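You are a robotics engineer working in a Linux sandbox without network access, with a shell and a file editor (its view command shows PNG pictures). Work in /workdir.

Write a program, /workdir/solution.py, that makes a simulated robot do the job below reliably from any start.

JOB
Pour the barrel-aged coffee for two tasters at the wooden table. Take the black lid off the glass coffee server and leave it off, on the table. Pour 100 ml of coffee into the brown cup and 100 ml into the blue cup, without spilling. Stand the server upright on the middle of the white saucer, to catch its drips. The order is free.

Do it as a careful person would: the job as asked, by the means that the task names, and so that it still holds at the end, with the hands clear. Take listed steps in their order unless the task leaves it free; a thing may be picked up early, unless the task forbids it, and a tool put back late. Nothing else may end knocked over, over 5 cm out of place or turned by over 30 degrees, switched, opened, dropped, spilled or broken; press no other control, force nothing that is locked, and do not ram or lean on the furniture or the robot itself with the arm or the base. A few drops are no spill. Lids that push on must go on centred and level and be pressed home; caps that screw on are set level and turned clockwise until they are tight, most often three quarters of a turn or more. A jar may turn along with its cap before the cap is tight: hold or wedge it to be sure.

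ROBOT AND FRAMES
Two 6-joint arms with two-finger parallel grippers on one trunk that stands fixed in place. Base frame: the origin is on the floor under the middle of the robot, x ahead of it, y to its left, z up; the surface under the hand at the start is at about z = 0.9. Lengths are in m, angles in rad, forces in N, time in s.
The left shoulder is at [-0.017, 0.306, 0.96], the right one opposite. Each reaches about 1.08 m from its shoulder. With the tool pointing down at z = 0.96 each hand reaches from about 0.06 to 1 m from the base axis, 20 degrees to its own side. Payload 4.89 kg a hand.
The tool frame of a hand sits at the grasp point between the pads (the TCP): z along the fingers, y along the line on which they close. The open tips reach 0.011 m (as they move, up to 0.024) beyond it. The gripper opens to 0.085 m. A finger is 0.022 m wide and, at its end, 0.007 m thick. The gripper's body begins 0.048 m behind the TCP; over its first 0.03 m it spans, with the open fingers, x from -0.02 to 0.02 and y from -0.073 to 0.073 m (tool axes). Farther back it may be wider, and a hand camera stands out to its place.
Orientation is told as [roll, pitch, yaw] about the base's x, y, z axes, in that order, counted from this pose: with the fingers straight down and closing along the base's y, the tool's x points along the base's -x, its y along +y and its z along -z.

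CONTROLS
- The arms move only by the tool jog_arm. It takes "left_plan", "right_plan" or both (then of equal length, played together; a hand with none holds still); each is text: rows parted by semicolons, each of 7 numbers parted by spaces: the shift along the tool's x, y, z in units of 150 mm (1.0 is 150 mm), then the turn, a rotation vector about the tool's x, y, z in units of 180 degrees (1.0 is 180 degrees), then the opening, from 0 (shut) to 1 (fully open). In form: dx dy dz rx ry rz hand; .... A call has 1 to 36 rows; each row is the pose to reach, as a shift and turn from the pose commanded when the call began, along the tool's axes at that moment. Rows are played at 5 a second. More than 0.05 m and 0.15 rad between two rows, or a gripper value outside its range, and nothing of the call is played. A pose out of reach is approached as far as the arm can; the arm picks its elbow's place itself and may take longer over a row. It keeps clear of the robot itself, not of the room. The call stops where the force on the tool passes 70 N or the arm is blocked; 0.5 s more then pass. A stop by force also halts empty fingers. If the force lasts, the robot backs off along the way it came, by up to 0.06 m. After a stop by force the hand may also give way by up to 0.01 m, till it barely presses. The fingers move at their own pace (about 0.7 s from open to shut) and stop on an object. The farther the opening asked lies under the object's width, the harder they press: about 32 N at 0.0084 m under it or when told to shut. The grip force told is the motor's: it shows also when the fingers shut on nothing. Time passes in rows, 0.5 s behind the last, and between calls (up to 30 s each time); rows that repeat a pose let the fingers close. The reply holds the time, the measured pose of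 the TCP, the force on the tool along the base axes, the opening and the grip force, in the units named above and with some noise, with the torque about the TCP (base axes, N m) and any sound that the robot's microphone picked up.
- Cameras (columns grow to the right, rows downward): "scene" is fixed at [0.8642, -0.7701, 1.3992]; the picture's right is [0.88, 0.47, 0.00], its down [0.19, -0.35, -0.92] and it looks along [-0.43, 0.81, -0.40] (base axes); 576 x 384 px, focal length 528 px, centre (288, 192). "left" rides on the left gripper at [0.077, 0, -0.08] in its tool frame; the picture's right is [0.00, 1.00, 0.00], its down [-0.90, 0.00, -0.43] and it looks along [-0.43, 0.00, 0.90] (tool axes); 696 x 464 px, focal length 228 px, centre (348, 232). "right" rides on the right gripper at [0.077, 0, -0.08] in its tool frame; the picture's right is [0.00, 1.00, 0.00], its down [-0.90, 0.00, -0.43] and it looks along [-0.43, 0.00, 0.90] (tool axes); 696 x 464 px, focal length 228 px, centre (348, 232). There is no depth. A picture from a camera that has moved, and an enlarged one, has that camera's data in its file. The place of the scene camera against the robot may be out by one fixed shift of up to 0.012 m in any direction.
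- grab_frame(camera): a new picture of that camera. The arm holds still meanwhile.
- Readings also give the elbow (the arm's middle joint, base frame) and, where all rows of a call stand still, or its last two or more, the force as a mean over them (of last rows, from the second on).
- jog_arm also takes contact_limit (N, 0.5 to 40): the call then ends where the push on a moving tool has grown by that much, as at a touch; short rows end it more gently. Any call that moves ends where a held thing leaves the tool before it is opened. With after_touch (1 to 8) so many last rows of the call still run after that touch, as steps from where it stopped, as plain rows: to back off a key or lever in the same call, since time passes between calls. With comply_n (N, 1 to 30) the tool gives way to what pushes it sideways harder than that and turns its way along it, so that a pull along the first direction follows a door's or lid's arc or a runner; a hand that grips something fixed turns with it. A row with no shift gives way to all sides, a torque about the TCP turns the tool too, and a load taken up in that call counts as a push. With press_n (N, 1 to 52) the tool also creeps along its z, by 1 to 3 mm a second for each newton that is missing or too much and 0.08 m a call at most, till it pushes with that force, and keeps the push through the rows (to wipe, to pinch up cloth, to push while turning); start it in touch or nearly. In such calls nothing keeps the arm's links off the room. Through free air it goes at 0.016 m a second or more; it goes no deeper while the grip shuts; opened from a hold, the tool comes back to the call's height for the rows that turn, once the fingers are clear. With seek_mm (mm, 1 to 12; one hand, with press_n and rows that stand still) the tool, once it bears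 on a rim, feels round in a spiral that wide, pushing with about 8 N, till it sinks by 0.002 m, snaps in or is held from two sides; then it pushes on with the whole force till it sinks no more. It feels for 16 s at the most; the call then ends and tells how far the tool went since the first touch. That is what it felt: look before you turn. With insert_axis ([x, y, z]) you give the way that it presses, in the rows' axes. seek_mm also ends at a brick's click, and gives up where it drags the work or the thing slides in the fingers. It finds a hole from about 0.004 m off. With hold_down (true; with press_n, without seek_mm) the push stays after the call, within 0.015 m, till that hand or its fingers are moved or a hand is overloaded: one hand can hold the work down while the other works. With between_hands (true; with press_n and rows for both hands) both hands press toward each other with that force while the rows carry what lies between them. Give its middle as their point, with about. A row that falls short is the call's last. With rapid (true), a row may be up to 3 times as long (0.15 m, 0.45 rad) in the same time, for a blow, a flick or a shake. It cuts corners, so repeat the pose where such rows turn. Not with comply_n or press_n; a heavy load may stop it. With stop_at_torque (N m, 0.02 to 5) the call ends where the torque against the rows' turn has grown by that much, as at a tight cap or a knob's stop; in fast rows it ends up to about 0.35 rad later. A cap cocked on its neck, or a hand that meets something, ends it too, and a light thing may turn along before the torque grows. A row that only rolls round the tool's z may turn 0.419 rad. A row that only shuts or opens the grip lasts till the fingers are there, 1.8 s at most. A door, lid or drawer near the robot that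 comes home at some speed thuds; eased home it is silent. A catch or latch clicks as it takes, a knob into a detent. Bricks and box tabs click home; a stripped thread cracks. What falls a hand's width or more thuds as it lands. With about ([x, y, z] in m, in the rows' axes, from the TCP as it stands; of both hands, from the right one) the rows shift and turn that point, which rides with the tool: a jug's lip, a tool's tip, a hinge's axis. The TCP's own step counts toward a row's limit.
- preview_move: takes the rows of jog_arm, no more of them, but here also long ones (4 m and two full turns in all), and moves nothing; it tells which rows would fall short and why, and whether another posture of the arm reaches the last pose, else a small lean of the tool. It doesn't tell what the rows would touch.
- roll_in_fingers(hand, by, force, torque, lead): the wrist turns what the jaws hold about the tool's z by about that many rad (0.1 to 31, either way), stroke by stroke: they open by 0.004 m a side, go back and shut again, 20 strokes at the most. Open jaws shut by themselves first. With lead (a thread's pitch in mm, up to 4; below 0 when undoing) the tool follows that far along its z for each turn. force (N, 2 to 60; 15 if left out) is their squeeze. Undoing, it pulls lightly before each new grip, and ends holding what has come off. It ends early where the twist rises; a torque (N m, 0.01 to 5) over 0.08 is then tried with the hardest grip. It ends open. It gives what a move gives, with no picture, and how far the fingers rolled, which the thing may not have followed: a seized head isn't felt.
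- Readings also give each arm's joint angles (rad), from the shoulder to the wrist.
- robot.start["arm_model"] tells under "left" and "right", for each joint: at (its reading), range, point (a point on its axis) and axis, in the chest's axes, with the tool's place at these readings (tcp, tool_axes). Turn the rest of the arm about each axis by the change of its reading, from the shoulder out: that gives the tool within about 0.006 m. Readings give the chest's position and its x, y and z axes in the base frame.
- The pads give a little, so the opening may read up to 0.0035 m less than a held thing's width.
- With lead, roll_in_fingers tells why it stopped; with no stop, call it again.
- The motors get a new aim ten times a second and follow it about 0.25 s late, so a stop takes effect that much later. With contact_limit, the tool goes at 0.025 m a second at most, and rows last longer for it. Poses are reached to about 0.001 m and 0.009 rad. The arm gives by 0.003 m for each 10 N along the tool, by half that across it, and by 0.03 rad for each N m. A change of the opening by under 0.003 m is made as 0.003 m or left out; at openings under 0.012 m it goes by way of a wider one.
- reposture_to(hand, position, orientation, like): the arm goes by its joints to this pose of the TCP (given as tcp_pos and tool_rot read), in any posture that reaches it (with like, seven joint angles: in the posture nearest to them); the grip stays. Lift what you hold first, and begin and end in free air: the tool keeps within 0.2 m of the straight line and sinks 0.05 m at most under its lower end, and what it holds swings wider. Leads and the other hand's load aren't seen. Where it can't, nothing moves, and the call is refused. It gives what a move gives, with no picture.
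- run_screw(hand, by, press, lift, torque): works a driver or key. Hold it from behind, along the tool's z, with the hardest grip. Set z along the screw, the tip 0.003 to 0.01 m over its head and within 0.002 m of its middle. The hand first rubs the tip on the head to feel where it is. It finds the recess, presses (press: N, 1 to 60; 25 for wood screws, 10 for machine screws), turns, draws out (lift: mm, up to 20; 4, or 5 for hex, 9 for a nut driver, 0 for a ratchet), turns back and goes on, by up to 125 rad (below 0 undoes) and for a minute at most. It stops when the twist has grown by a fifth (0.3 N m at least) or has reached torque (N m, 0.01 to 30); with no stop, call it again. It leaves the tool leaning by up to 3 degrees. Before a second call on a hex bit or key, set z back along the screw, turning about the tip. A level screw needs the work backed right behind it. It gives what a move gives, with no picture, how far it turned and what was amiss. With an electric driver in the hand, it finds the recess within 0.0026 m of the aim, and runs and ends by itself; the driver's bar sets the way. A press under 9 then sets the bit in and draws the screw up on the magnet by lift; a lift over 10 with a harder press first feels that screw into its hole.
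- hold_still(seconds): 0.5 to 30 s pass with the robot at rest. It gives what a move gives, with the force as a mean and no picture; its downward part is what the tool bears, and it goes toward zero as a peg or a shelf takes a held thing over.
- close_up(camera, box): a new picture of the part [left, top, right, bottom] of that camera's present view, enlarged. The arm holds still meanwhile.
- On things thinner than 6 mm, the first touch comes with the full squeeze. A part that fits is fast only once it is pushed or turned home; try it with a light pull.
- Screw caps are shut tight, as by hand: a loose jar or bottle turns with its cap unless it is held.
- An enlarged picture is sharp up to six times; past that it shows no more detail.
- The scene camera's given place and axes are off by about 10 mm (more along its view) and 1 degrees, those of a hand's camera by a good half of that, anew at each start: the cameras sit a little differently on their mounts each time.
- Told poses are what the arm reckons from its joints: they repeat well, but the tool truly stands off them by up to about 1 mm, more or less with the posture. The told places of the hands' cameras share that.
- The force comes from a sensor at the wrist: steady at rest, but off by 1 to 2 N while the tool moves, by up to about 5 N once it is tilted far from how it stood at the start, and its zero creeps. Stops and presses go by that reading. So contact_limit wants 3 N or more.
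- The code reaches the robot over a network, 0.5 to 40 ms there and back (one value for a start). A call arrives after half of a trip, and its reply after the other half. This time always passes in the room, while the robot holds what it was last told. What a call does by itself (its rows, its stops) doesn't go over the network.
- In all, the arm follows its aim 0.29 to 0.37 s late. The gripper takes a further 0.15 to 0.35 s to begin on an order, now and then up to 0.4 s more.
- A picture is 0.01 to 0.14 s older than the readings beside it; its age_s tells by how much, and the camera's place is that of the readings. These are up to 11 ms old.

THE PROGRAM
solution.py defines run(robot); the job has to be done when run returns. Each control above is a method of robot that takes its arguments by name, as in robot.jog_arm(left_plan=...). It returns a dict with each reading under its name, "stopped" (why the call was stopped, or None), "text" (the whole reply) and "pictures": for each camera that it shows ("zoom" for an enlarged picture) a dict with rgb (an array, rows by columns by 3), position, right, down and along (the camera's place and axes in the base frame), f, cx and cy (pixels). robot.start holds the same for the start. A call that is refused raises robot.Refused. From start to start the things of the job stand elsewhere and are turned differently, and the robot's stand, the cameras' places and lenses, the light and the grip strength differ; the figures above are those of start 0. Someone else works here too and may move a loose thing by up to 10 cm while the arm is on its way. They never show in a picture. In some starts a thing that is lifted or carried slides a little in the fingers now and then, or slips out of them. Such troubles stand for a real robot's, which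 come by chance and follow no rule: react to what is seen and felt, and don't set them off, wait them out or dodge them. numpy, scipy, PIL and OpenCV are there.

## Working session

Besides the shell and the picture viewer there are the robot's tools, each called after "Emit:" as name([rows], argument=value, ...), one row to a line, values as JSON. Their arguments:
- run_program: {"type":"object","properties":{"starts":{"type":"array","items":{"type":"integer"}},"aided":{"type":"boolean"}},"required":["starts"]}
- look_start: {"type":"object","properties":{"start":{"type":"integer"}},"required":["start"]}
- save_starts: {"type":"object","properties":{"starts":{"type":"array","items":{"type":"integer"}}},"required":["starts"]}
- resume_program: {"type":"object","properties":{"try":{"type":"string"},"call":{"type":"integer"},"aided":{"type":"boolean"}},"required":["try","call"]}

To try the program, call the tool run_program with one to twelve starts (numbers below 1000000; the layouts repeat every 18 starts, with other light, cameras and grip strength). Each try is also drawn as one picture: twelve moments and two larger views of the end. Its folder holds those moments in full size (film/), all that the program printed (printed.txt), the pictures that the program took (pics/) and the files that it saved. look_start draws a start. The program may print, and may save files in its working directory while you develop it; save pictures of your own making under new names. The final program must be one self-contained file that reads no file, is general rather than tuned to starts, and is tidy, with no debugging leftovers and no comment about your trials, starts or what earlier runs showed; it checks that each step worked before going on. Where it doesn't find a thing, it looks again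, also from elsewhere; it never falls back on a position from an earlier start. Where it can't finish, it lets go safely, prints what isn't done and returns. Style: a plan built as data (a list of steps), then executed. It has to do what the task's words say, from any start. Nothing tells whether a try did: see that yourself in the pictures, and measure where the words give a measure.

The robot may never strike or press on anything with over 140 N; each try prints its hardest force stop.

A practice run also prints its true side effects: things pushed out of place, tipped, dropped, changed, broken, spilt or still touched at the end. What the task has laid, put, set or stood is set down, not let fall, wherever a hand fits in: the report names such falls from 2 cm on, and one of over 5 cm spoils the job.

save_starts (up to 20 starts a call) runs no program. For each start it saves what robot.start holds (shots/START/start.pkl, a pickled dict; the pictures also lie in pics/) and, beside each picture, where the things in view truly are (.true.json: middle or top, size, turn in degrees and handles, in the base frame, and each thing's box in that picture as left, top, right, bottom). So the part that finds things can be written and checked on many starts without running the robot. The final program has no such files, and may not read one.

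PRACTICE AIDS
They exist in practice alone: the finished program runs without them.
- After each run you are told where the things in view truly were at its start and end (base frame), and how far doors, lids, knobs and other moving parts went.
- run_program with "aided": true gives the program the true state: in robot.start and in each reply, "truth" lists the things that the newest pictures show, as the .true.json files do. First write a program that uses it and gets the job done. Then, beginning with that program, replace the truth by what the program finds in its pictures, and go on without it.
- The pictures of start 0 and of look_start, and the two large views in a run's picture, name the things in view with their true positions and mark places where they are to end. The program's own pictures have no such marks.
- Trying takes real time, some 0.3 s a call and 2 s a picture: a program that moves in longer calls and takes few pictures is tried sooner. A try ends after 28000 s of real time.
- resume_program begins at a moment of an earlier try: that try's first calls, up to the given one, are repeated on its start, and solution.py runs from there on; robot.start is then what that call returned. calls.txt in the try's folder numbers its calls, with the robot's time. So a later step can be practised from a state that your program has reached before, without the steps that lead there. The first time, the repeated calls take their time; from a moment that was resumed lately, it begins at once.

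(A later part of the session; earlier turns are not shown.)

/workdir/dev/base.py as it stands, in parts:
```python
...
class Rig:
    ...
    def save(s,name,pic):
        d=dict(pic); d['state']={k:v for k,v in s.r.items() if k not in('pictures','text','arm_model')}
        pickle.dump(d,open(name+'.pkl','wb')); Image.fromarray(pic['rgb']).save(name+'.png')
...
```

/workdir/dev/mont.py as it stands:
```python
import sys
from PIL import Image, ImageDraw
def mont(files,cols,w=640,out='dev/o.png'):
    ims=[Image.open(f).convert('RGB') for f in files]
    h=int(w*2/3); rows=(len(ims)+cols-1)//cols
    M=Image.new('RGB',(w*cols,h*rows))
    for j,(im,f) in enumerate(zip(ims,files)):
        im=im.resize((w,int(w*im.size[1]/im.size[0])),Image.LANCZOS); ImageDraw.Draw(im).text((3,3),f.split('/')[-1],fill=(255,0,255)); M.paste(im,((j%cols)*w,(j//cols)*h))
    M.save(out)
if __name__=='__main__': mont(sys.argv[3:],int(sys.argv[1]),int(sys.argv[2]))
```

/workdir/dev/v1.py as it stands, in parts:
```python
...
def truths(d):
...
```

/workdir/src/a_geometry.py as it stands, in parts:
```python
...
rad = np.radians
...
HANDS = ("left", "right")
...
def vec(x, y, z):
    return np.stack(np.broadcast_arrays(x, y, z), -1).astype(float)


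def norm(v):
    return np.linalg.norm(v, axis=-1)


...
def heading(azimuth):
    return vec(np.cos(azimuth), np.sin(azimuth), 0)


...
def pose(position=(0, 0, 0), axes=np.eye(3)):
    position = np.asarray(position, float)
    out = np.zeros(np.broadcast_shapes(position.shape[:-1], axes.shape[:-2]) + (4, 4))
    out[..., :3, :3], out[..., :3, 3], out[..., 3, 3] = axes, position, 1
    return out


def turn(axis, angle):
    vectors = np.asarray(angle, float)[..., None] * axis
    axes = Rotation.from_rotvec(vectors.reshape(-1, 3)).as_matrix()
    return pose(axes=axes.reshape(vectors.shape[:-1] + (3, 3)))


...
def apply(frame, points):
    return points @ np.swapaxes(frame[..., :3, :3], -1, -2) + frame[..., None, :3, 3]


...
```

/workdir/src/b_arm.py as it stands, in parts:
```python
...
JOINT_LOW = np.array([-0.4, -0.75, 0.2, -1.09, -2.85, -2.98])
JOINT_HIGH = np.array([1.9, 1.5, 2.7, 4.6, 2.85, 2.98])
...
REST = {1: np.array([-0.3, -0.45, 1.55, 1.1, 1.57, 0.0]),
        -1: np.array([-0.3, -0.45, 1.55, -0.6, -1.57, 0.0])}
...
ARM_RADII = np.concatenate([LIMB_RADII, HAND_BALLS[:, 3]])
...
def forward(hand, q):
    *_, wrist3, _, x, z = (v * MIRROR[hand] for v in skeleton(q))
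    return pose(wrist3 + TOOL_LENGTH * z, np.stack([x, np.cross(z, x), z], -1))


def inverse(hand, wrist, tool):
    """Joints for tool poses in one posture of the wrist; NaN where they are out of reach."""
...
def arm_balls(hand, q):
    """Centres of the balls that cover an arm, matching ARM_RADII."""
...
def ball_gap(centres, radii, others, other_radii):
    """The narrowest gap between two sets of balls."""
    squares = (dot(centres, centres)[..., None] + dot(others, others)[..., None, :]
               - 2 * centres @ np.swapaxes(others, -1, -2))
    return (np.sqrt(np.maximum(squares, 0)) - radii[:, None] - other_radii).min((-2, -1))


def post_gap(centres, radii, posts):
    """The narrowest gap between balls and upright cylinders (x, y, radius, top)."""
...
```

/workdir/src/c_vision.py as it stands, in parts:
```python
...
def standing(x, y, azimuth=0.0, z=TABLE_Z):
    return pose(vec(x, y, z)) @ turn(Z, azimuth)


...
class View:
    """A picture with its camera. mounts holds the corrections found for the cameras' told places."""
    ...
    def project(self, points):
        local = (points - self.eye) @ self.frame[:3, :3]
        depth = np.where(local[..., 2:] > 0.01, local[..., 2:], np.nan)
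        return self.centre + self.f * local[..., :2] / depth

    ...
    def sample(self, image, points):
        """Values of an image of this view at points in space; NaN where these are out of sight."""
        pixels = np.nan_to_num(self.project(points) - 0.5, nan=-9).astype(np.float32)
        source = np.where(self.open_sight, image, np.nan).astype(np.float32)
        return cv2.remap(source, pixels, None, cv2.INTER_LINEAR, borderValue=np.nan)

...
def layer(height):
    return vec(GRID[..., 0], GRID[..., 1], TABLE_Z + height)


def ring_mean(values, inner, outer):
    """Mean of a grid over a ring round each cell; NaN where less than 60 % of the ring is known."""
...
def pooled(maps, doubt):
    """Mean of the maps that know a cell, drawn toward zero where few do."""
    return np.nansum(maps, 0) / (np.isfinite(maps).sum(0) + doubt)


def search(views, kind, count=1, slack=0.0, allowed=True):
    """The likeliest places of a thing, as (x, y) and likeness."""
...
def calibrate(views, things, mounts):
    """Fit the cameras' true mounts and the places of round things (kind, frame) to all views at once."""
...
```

View /workdir/dev/o.png

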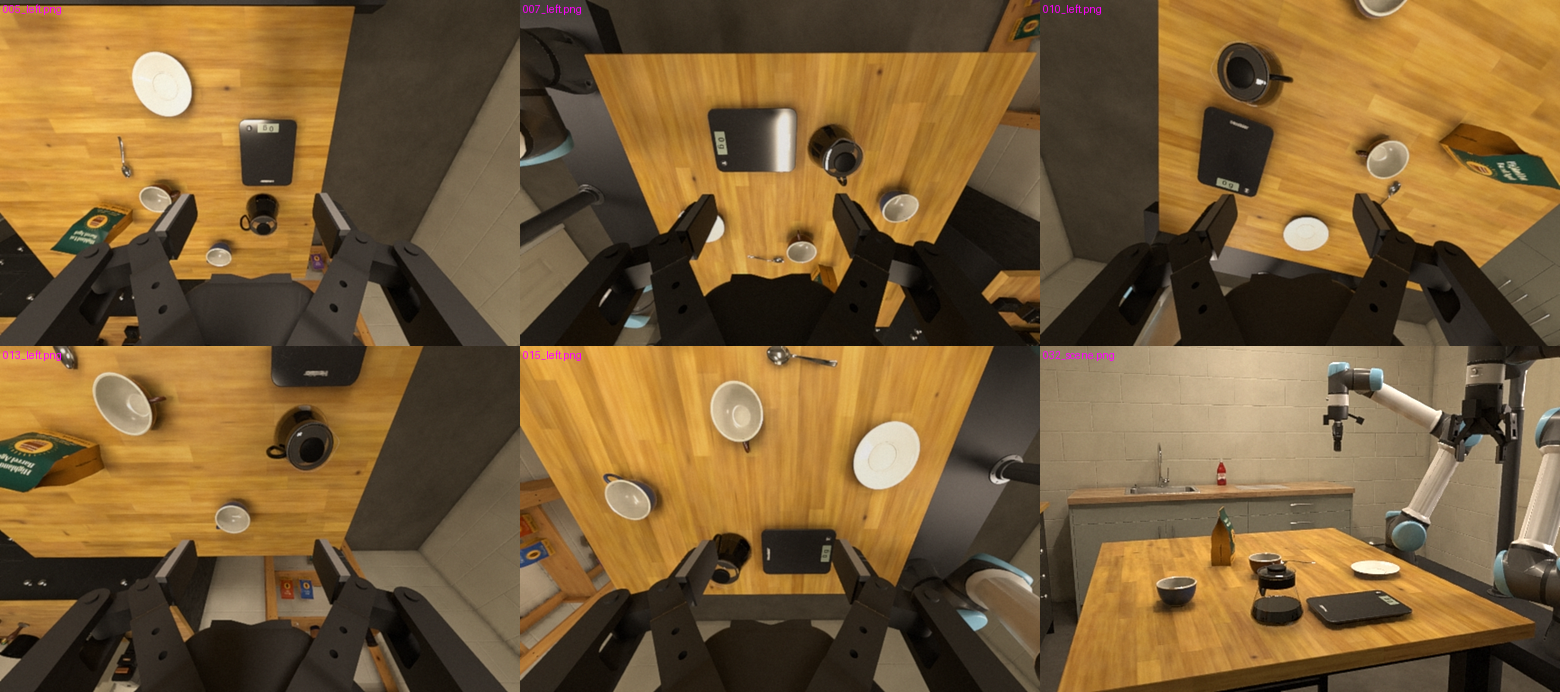

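```bash
cd /workdir && cat > dev/p1.py <<'EOF'
import sys,pickle,glob,time
src=''.join(open(f).read() for f in sorted(glob.glob('src/[abc]_*.py'))); exec(src)
np.set_printoptions(precision=1,suppress=True,linewidth=200)
LIP=np.array([-0.052,0,0.119])
LEVEL=pose(axes=np.array([[0,0,1.],[0,-1,0],[1,0,0]]))
def hook(side,pitch,slant):
    return pose([0.0765,0,0.085])@turn(Y,-rad(12))@turn(Z,side*(np.pi/2+slant))@turn(Y,pitch)@LEVEL@pose([0,0,-0.009])
ring=heading(np.arange(8)*np.pi/4)
SERVER_BALLS=np.concatenate([np.c_[0.045*ring+0.018*Z,np.full(8,0.019)],[[0,0,0.05,0.052],[0,0,0.09,0.047]]])
def other(h): return HANDS[h=='left']
def clearance(hand,q,posts,oth,load=None):
    good=np.isfinite(q).all(-1); out=np.full(good.shape,-1.0); q=q[good]
    if not len(q): return out
    b=arm_balls(hand,q); r=ARM_RADII
    if load is not None:
        b=np.concatenate([b,apply(forward(hand,q)@load,SERVER_BALLS[:,:3])],-2); r=np.concatenate([r,SERVER_BALLS[:,3]])
    g=np.minimum.reduce([post_gap(b,r,posts),ball_gap(b,r,oth,ARM_RADII)-0.01,ball_gap(b[:,29:],r[29:],b[:,:18],r[:18]),ball_gap(b[:,19:29],r[19:29],b[:,:7],r[:7]),
        0.01+0.1*np.minimum(q-JOINT_LOW,JOINT_HIGH-q).min(-1)])
    out[good]=g; return out
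def posts_of(l,skip=None):
    P=[(10.2,0,10,0.915),(0.03,0,0.05,2)]
    for i,c in enumerate(l['cups']): P+=[(c[0],c[1],0.05,0.96),(c[0],c[1],0.075,0.95)]
    for o in l['other']:
        if 'bag' in o[0]: P+=[(o[1],o[2],0.065,1.09)]
    return np.array(P)
def pour(cup,az,tilt):
    drop=0.102*np.cos(tilt)+0.012*np.sin(tilt)+0.01*np.cos(tilt)
    z=np.maximum(0.995,0.965+drop)
    return pose(vec(cup[0],cup[1],z)+0.02*heading(az))@turn(Z,az)@turn(Y,-tilt)@pose(-LIP)
def table(l,slants,pitches):
    P=posts_of(l); res=[]
    az=rad(np.arange(0,360,10))
    for hand in HANDS:
      oth=arm_balls(other(hand),REST[1])
      for wrist in(1,-1):
        for side in(1,-1):
          for a in pitches:
            for b in slants:
                G=hook(side,rad(a),rad(b)); S=standing(*l['server']); inv=np.linalg.inv(G)
                T=np.array([S@G@pose([0,0,-0.06]),S@G,pose([0,0,0.09])@S@G])
                g=[clearance(hand,inverse(hand,wrist,T),P,oth).min()]
                for c in l['cups']:
                    T=pour(c,az[:,None],rad(np.array([20,45,65,88]))[None])@G
                    g.append(clearance(hand,inverse(hand,wrist,T),P,oth,inv).min(1).max())
                S=standing(*l['saucer'],az,0.909)
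                T=np.stack([S@G@pose([0,0,-0.05]),S@G,pose([0,0,0.04])@S@G],1)
                g.append(clearance(hand,inverse(hand,wrist,T),P,oth).min(1).max())
                res.append(((hand,wrist,side,a,b),np.array(g)))
    return res
if __name__=='__main__':
    L=pickle.load(open('dev/layouts.pkl','rb'))
    for i,l in enumerate(L):
        t=time.time(); R=table(l,(0,15,30),(5,15,25,32))
        out=''
        for sl in(0,30):
            r=[x for x in R if x[0][4]<=sl]; best=max(r,key=lambda x:min(x[1].min(),0.03)-1e-4*x[0][4]-1e-4*abs(x[0][3]-15)+1e-3*x[1][0])
            out+=f' | {best[0]} {np.maximum(best[1],-.099)*1000} any {np.maximum(np.max([x[1] for x in r],0),-0.099)*1000}'
        print(i,out)
EOF
python3 dev/p1.py | sed 's/\. / /g'
```

```text
0  | ('left', -1, -1, 15, 0) [10.2  5.5  5.5 33.5] any [22   5.5  5.5 61.6] | ('left', -1, -1, 15, 0) [10.2  5.5  5.5 33.5] any [52.8  5.5  5.5 61.8]
1  | ('left', -1, 1, 15, 0) [33.5  5.5  5.5 42.5] any [52.6  5.5  5.5 61.6] | ('left', -1, 1, 15, 0) [33.5  5.5  5.5 42.5] any [52.8  5.5  5.5 61.8]
2  | ('left', 1, 1, 32, 0) [-0.6  5.5  5.5 37.8] any [52.6  5.5  5.5 37.8] | ('left', 1, 1, 32, 0) [-0.6  5.5  5.5 37.8] any [52.6  5.5  5.5 38.1]
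3  | ('right', 1, 1, 25, 0) [ 52.2   5.5 -10   38.2] any [52.6  5.5  5.5 59.8] | ('right', 1, 1, 15, 15) [39.7  5.5  5.5 21.6] any [52.7  5.5  5.5 61.8]
4  | ('right', 1, -1, 15, 0) [33.5  5.5  5.5 42.5] any [52.6  5.5  5.5 61.6] | ('right', 1, -1, 15, 0) [33.5  5.5  5.5 42.5] any [52.7  5.5  5.5 61.8]
5  | ('left', -1, 1, 15, 0) [33.5  5.5  5.5 26.1] any [52.6  5.5  5.5 35.3] | ('left', -1, 1, 15, 0) [33.5  5.5  5.5 26.1] any [52.7  5.5  5.5 48.2]
6  | ('right', 1, 1, 25, 0) [15.4  5.5  5.5 40.1] any [33.5  5.5  5.5 54.7] | ('right', 1, 1, 25, 0) [15.4  5.5  5.5 40.1] any [50.7  5.5  5.5 58 ]
7  | ('left', -1, -1, 15, 0) [ 32.6 -99    5.5  42.5] any [39.9  5.5  5.5 61.6] | ('left', -1, -1, 15, 0) [ 32.6 -99    5.5  42.5] any [39.9  5.5  5.5 61.8]
8  | ('right', -1, 1, 15, 0) [33.5  5.5  5.5 34 ] any [52.6  5.5  5.5 52.6] | ('right', -1, 1, 15, 0) [33.5  5.5  5.5 34 ] any [52.6  5.5  5.5 55.7]
9  | ('right', 1, 1, 15, 0) [33.5  5.5  5.5 18.9] any [52.6  5.5  5.5 61.6] | ('right', 1, 1, 15, 0) [33.5  5.5  5.5 18.9] any [52.7  5.5  5.5 61.8]
10  | ('right', 1, -1, 15, 0) [33.5  5.5  5.5 14.5] any [52.6  5.5  5.5 57.6] | ('right', 1, -1, 15, 0) [33.5  5.5  5.5 14.5] any [52.8  5.5  5.5 61.8]
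11  | ('right', 1, 1, 15, 0) [-37.6 -12.4 -26.2  42.5] any [ -6.3   5.5 -11   61.6] | ('right', 1, 1, 15, 0) [-37.6 -12.4 -26.2  42.5] any [-6.3  5.5  5.5 61.8]
12  | ('right', -1, 1, 15, 0) [33.5  5.5  5.5 42.5] any [52.6  5.5  5.5 61.6] | ('right', -1, 1, 15, 0) [33.5  5.5  5.5 42.5] any [52.7  5.5  5.5 61.6]
13  | ('left', 1, -1, 32, 0) [ 48.2   5.5   5.5 -30.1] any [48.2  5.5  5.5 -8.1] | ('right', 1, 1, 15, 30) [12   5.5  5.5 12.3] any [52.7  5.5  5.5 25.6]
14  | ('left', 1, 1, 25, 0) [19.1  5.5  5.5 61.2] any [34.6  5.5  5.5 61.6] | ('left', 1, 1, 25, 0) [19.1  5.5  5.5 61.2] any [48   5.5  5.5 61.8]
15  | ('left', -1, 1, 15, 0) [33.5  5.5  5.5 42.5] any [52.6  5.5  5.5 61.6] | ('left', -1, 1, 15, 0) [33.5  5.5  5.5 42.5] any [52.8  5.5  5.5 61.8]
16  | ('right', 1, 1, 25, 0) [52.2  5.5  5.5 36.3] any [52.6  5.5  5.5 55.4] | ('right', 1, 1, 25, 0) [52.2  5.5  5.5 36.3] any [52.8  5.5  5.5 61.8]
17  | ('left', 1, 1, 32, 0) [26.6  5.5  5.5 37.7] any [34.6  5.5  5.5 55.5] | ('left', -1, 1, 15, 15) [26   5.5  5.5 48.7] any [52.8  5.5  5.5 61.8]
```

```bash
cd /workdir && python3 dev/mont.py 2 696 runs/008_start12/grip.png runs/008_start12/lifted.png runs/008_start12/c70.png runs/008_start12/c_full.png
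```

```text
(no output)
```

View /workdir/dev/o.png

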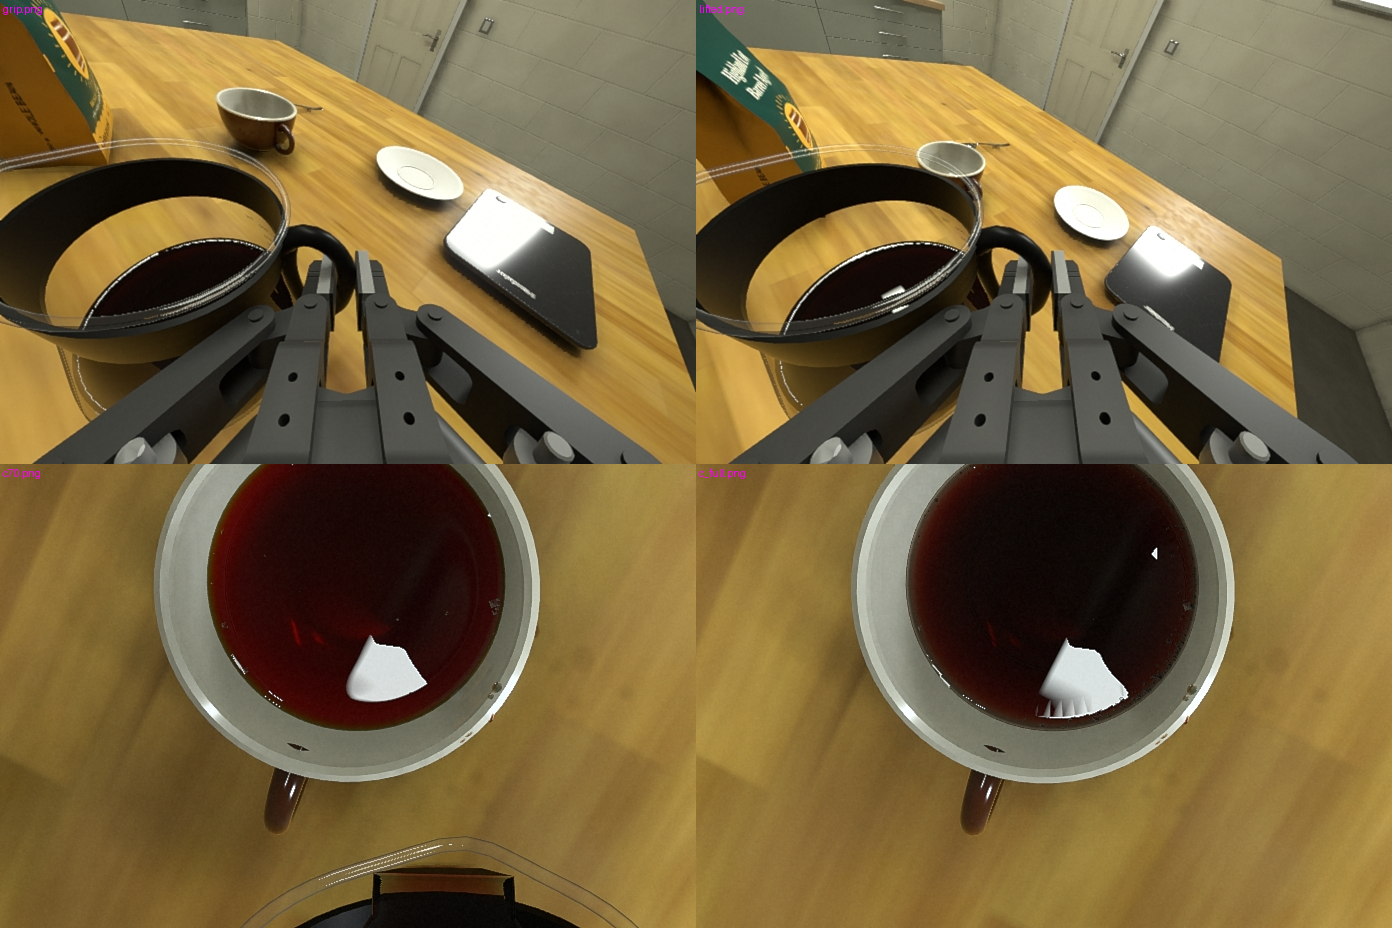

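```bash
cd /workdir && cat > dev/v2.py <<'EOF'
import sys,pickle,glob,time
sys.path.insert(0,'dev')
from v1 import *
from PIL import Image
L=pickle.load(open('dev/layouts.pkl','rb'))
ims=[]
for s in map(int,sys.argv[1:]):
    d=pickle.load(open(f'runs/009_start{s}/survey.pkl','rb')); tr=truths(d); t0=time.time()
    mounts={c:np.zeros(6) for c in('left','right','scene')}
    views=[View(c,p,mounts,0.085) for c,p,_,_ in d[:10]]
    cups=search(views,'cup',2,0.008); sau=search(views,'saucer',1,0.008)
    things=[('cup',standing(*xy)) for xy,_ in cups[:2]]+[('saucer',standing(*sau[0][0]))]
    frames,fit,found=calibrate(views,things,mounts)
    out=[]
    for h in(0.09,0.13,0.16):
        g=pooled([ring_mean(v.sample(v.green,layer(h)),0,0.04) for v in views],1.5); b=np.unravel_index(np.argmax(g),g.shape)
        out+=[(GRID[b]-tr['bag'])*1000,round(float(g.max()),2)]
    print(s,*out)
    W=np.array([v.sample(v.wood,layer(0)) for v in views]); 
    m=pooled(W,0.01); second=np.sort(np.nan_to_num(W),0)[-2]; third=np.sort(np.nan_to_num(W),0)[-3]
    ims.append(np.concatenate([m,second,third],1))
im=np.concatenate([np.concatenate(ims[i:i+2],1) for i in range(0,len(ims),2)],0)
Image.fromarray((im*255).astype(np.uint8)).save('dev/o.png')
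EOF
python3 dev/v2.py 0 1 3 5 7 8 9 11
```

```text
0 [-12. -24.] 0.23 [-4. -8.] 0.23 [ 0. 12.] 0.26
1 [ 10. -59.] 0.35 [  2. -31.] 0.4 [6. 1.] 0.38
3 [ 0. 33.] 0.22 [-20.  37.] 0.21 [ 8. 13.] 0.24
5 [ 1. 55.] 0.23 [-11.  35.] 0.22 [-7. -9.] 0.21
7 [ 52. -84.] 0.38 [ 12. -52.] 0.37 [-4.  4.] 0.32
8 [ 0. 21.] 0.2 [-12.  45.] 0.22 [4. 5.] 0.24
9 [-2. 39.] 0.15 [-14. -33.] 0.17 [ -6. -29.] 0.17
11 [ 56. -75.] 0.32 [ 32. -27.] 0.38 [-4.  1.] 0.43
```

View /workdir/dev/o.png

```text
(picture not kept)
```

```bash
cd /workdir && cat > dev/v3.py <<'EOF'
import sys,pickle,glob,time
sys.path.insert(0,'dev')
from v1 import *
from PIL import Image
ims=[]
for s in map(int,sys.argv[1:]):
    d=pickle.load(open(f'runs/009_start{s}/survey.pkl','rb')); tr=truths(d)
    mounts={c:np.zeros(6) for c in('left','right','scene')}
    views=[View(c,p,mounts,0.085) for c,p,_,_ in d[:10]]
    row=[];row2=[]
    for v in views:
        u=v.project(vec(*tr['bag'],1.02)); u=np.nan_to_num(u,nan=-500)
        cut=lambda im: cv2.getRectSubPix(cv2.copyMakeBorder(im,200,200,200,200,0),(180,180),(float(u[0])+200,float(u[1])+200))
        row.append(cut(v.rgb)); row2.append(cut(np.dstack([v.green*255,v.wood*128,v.green*255]).astype(np.float32)))
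    ims+=[np.concatenate(row,1),np.concatenate(row2,1)]
Image.fromarray(np.concatenate(ims).astype(np.uint8)).save('dev/o.png')
EOF
python3 dev/v3.py 9 3 7
```

```text
(no output)
```

View /workdir/dev/o.png

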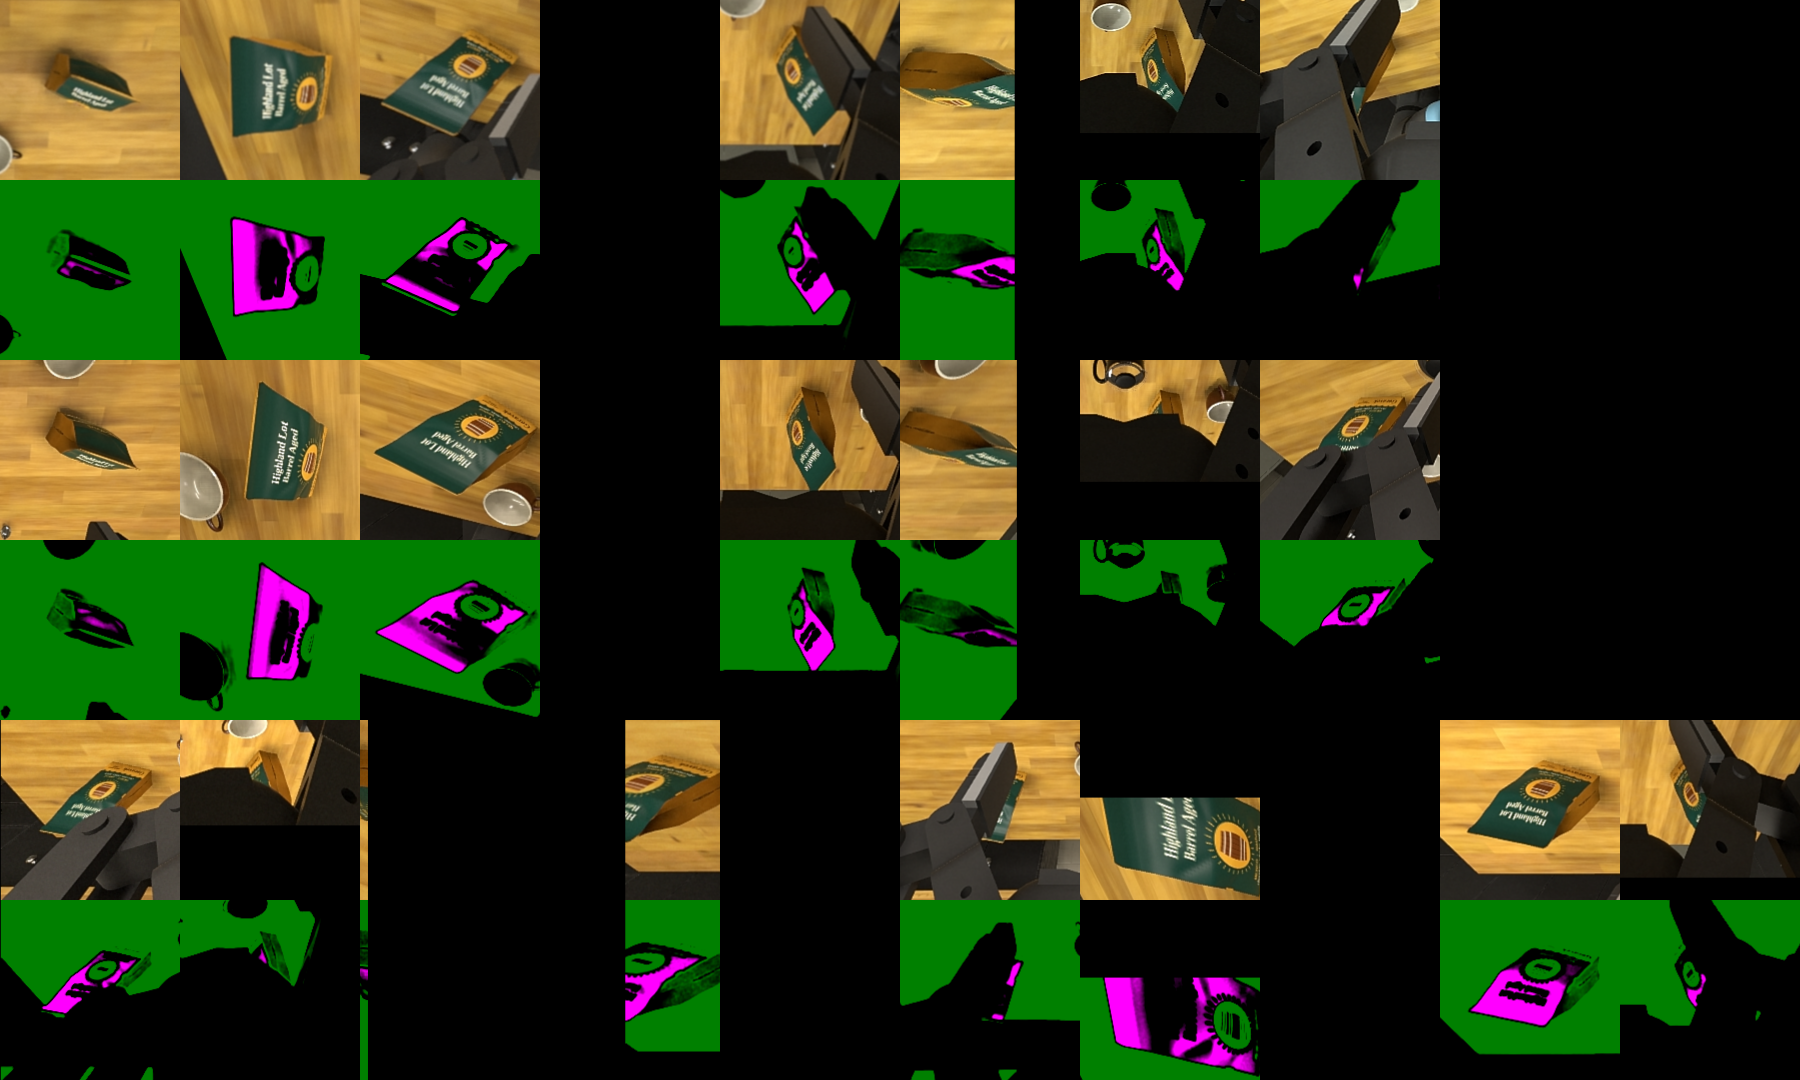

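```bash
cd /workdir && cat > dev/v2.py <<'EOF'
import sys,pickle,glob,time
sys.path.insert(0,'dev')
from v1 import *
for s in map(int,sys.argv[1:]):
    d=pickle.load(open(f'runs/009_start{s}/survey.pkl','rb')); tr=truths(d); t0=time.time()
    mounts={c:np.zeros(6) for c in('left','right','scene')}
    views=[View(c,p,mounts,0.085) for c,p,_,_ in d[:10]]
    out=[]
    green=pooled([ring_mean(v.sample(v.green,layer(0.16)),0,0.04) for v in views],1.5)
    for rr,hs in((0.025,(0.02,0.06,0.1,0.14,0.17)),(0.04,(0.02,0.06,0.1,0.14,0.17)),(0.04,(0.01,0.16))):
        solid=np.mean([pooled([ring_mean(1-v.sample(v.wood,layer(h)),0,rr) for v in views],0.3) for h in hs],0)
        g=solid*(green>0.4*green.max()); b=np.unravel_index(np.argmax(g),g.shape)
        out+=[(GRID[b]-tr['bag'])*1000,round(float(g.max()),2)]
    print(s,*out,round(float(green.max()),2),round(float(green[norm(GRID-tr['bag'])>0.2].max()),2))
EOF
python3 dev/v2.py 0 1 3 5 7 8 9 11 13 14 15 17
```

```text
0 [ 8. 12.] 0.76 [4. 8.] 0.67 [8. 4.] 0.61 0.25 0.01
1 [2. 5.] 0.79 [2. 9.] 0.71 [6. 5.] 0.66 0.36 0.01
3 [ 4. 17.] 0.72 [-4.  1.] 0.64 [-4. -7.] 0.58 0.23 0.0
5 [-3. -5.] 0.76 [-3.  3.] 0.66 [ -7. -17.] 0.57 0.18 0.0
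7 [12. 12.] 0.76 [12.  8.] 0.69 [ 8. -8.] 0.64 0.32 0.04
8 [  0. -19.] 0.73 [ 0. -3.] 0.65 [ 8. -7.] 0.6 0.23 0.0
9 [ 6. 23.] 0.76 [-6. 11.] 0.69 [-6.  7.] 0.63 0.17 0.0
11 [ -8. -23.] 0.79 [ 0. -3.] 0.73 [ 0. -3.] 0.7 0.43 0.01
13 [2. 3.] 0.73 [-6. -1.] 0.65 [ -6. -13.] 0.6 0.23 0.0
14 [ -4. -15.] 0.8 [0. 1.] 0.73 [-4.  1.] 0.69 0.43 0.01
15 [ -8. -22.] 0.77 [-12.  -6.] 0.68 [-16. -10.] 0.63 0.18 0.0
17 [-4. -1.] 0.78 [0. 3.] 0.69 [-4. -1.] 0.64 0.24 0.0
```

```bash
cd /workdir && cat > dev/vol.py <<'EOF'
import numpy as np
zs=np.array([0.003,0.006,0.017,0.03,0.08,0.108,0.119]); rs=np.array([0.050,0.056,0.060,0.057,0.0405,0.0415,0.044])
g=np.mgrid[-0.062:0.062:0.001,-0.062:0.062:0.001,0.0035:0.119:0.001].reshape(3,-1).T
g=g[np.hypot(g[:,0],g[:,1])<np.interp(g[:,2],zs,rs)]
print('cap',len(g)/1000)
for t in range(30,106,5):
    a=np.radians(t); up=np.array([np.sin(a),0,np.cos(a)])
    print(t,((g-[-0.05,0,0.118])@up<0).sum()/1000,end=' | ')
print()
# clearance of outer profile to cup (with handle) for lip heights
prof=np.array([[0.05,0],[0.058,0.005],[0.062,0.017],[0.059,0.03],[0.051,0.055],[0.0445,0.08],[0.0445,0.108],[0.052,0.119]])
P=np.concatenate([np.linspace(a,b,10) for a,b in zip(prof,prof[1:])]); P=np.c_[-P[:,0]+0.052,P[:,1]-0.119]
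cup=np.array([[0.0495,0.959],[0.06,0.955],[0.072,0.95],[0.076,0.94],[0.07,0.925]])
T=[0,25,40,50,60,70,100]; H=[1.115,1.085,1.045,1.02,1.003,0.993,0.99]
for t in range(0,101,10):
    a=np.radians(t); R=np.array([[np.cos(a),-np.sin(a)],[np.sin(a),np.cos(a)]])
    Q=P@R.T+[0.02,np.interp(t,T,H)]
    print(t,'foot %.3f gap %.3f'%(Q[:,1].min(),np.linalg.norm(Q[:,None]-cup,axis=-1).min()))
EOF
python3 dev/vol.py; cat runs/008_start12/calls.txt | sed -n '1,14p' | cut -c1-260; grep -h STOPPED runs/*/printed.txt | sort | uniq -c | head
```

```text
cap 870.474
30 705.954 | 35 667.257 | 40 616.636 | 45 547.252 | 50 463.292 | 55 378.363 | 60 300.451 | 65 230.582 | 70 169.23 | 75 116.128 | 80 71.553 | 85 35.665 | 90 11.666 | 95 0.096 | 100 0.0 | 105 0.0 | 
0 foot 0.996 gap 0.046
10 foot 0.986 gap 0.028
20 foot 0.980 gap 0.023
30 foot 0.970 gap 0.019
40 foot 0.954 gap 0.012
50 foot 0.942 gap 0.014
60 foot 0.941 gap 0.018
70 foot 0.948 gap 0.023
80 foot 0.964 gap 0.033
90 foot 0.981 gap 0.040
100 foot 0.990 gap 0.043
1 2.1 s jog_arm
2 3.3 s jog_arm
3 6.4 s jog_arm
4 7.2 s jog_arm
5 9.2 s jog_arm
6 9.2 s close_up
7 9.4 s grab_frame
8 10.4 s jog_arm
9 11.2 s jog_arm
10 12.0 s jog_arm
11 13.0 s jog_arm
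12 13.0 s close_up
13 16.7 s hold_still
14 18.7 s jog_arm
      1 STOPPED jog_arm stopped in row 11 (right hand): the force on the tool changed by as much as was asked; the commanded pose now lies on the row's line, as far along as the tool got
      1 STOPPED jog_arm stopped in row 13 (right hand): the force on the tool changed by as much as was asked; the commanded pose now lies on the row's line, as far along as the tool got
      1 STOPPED jog_arm stopped in row 5 (right hand): the force on the tool changed by as much as was asked; the commanded pose now l
      1 STOPPED jog_arm stopped in row 7 (right hand): the force on the tool changed by as much as was asked; the commanded pose now l
      1 STOPPED jog_arm stopped in row 7 (right hand): the held thing left the tool; the commanded pose is now the measured one
```

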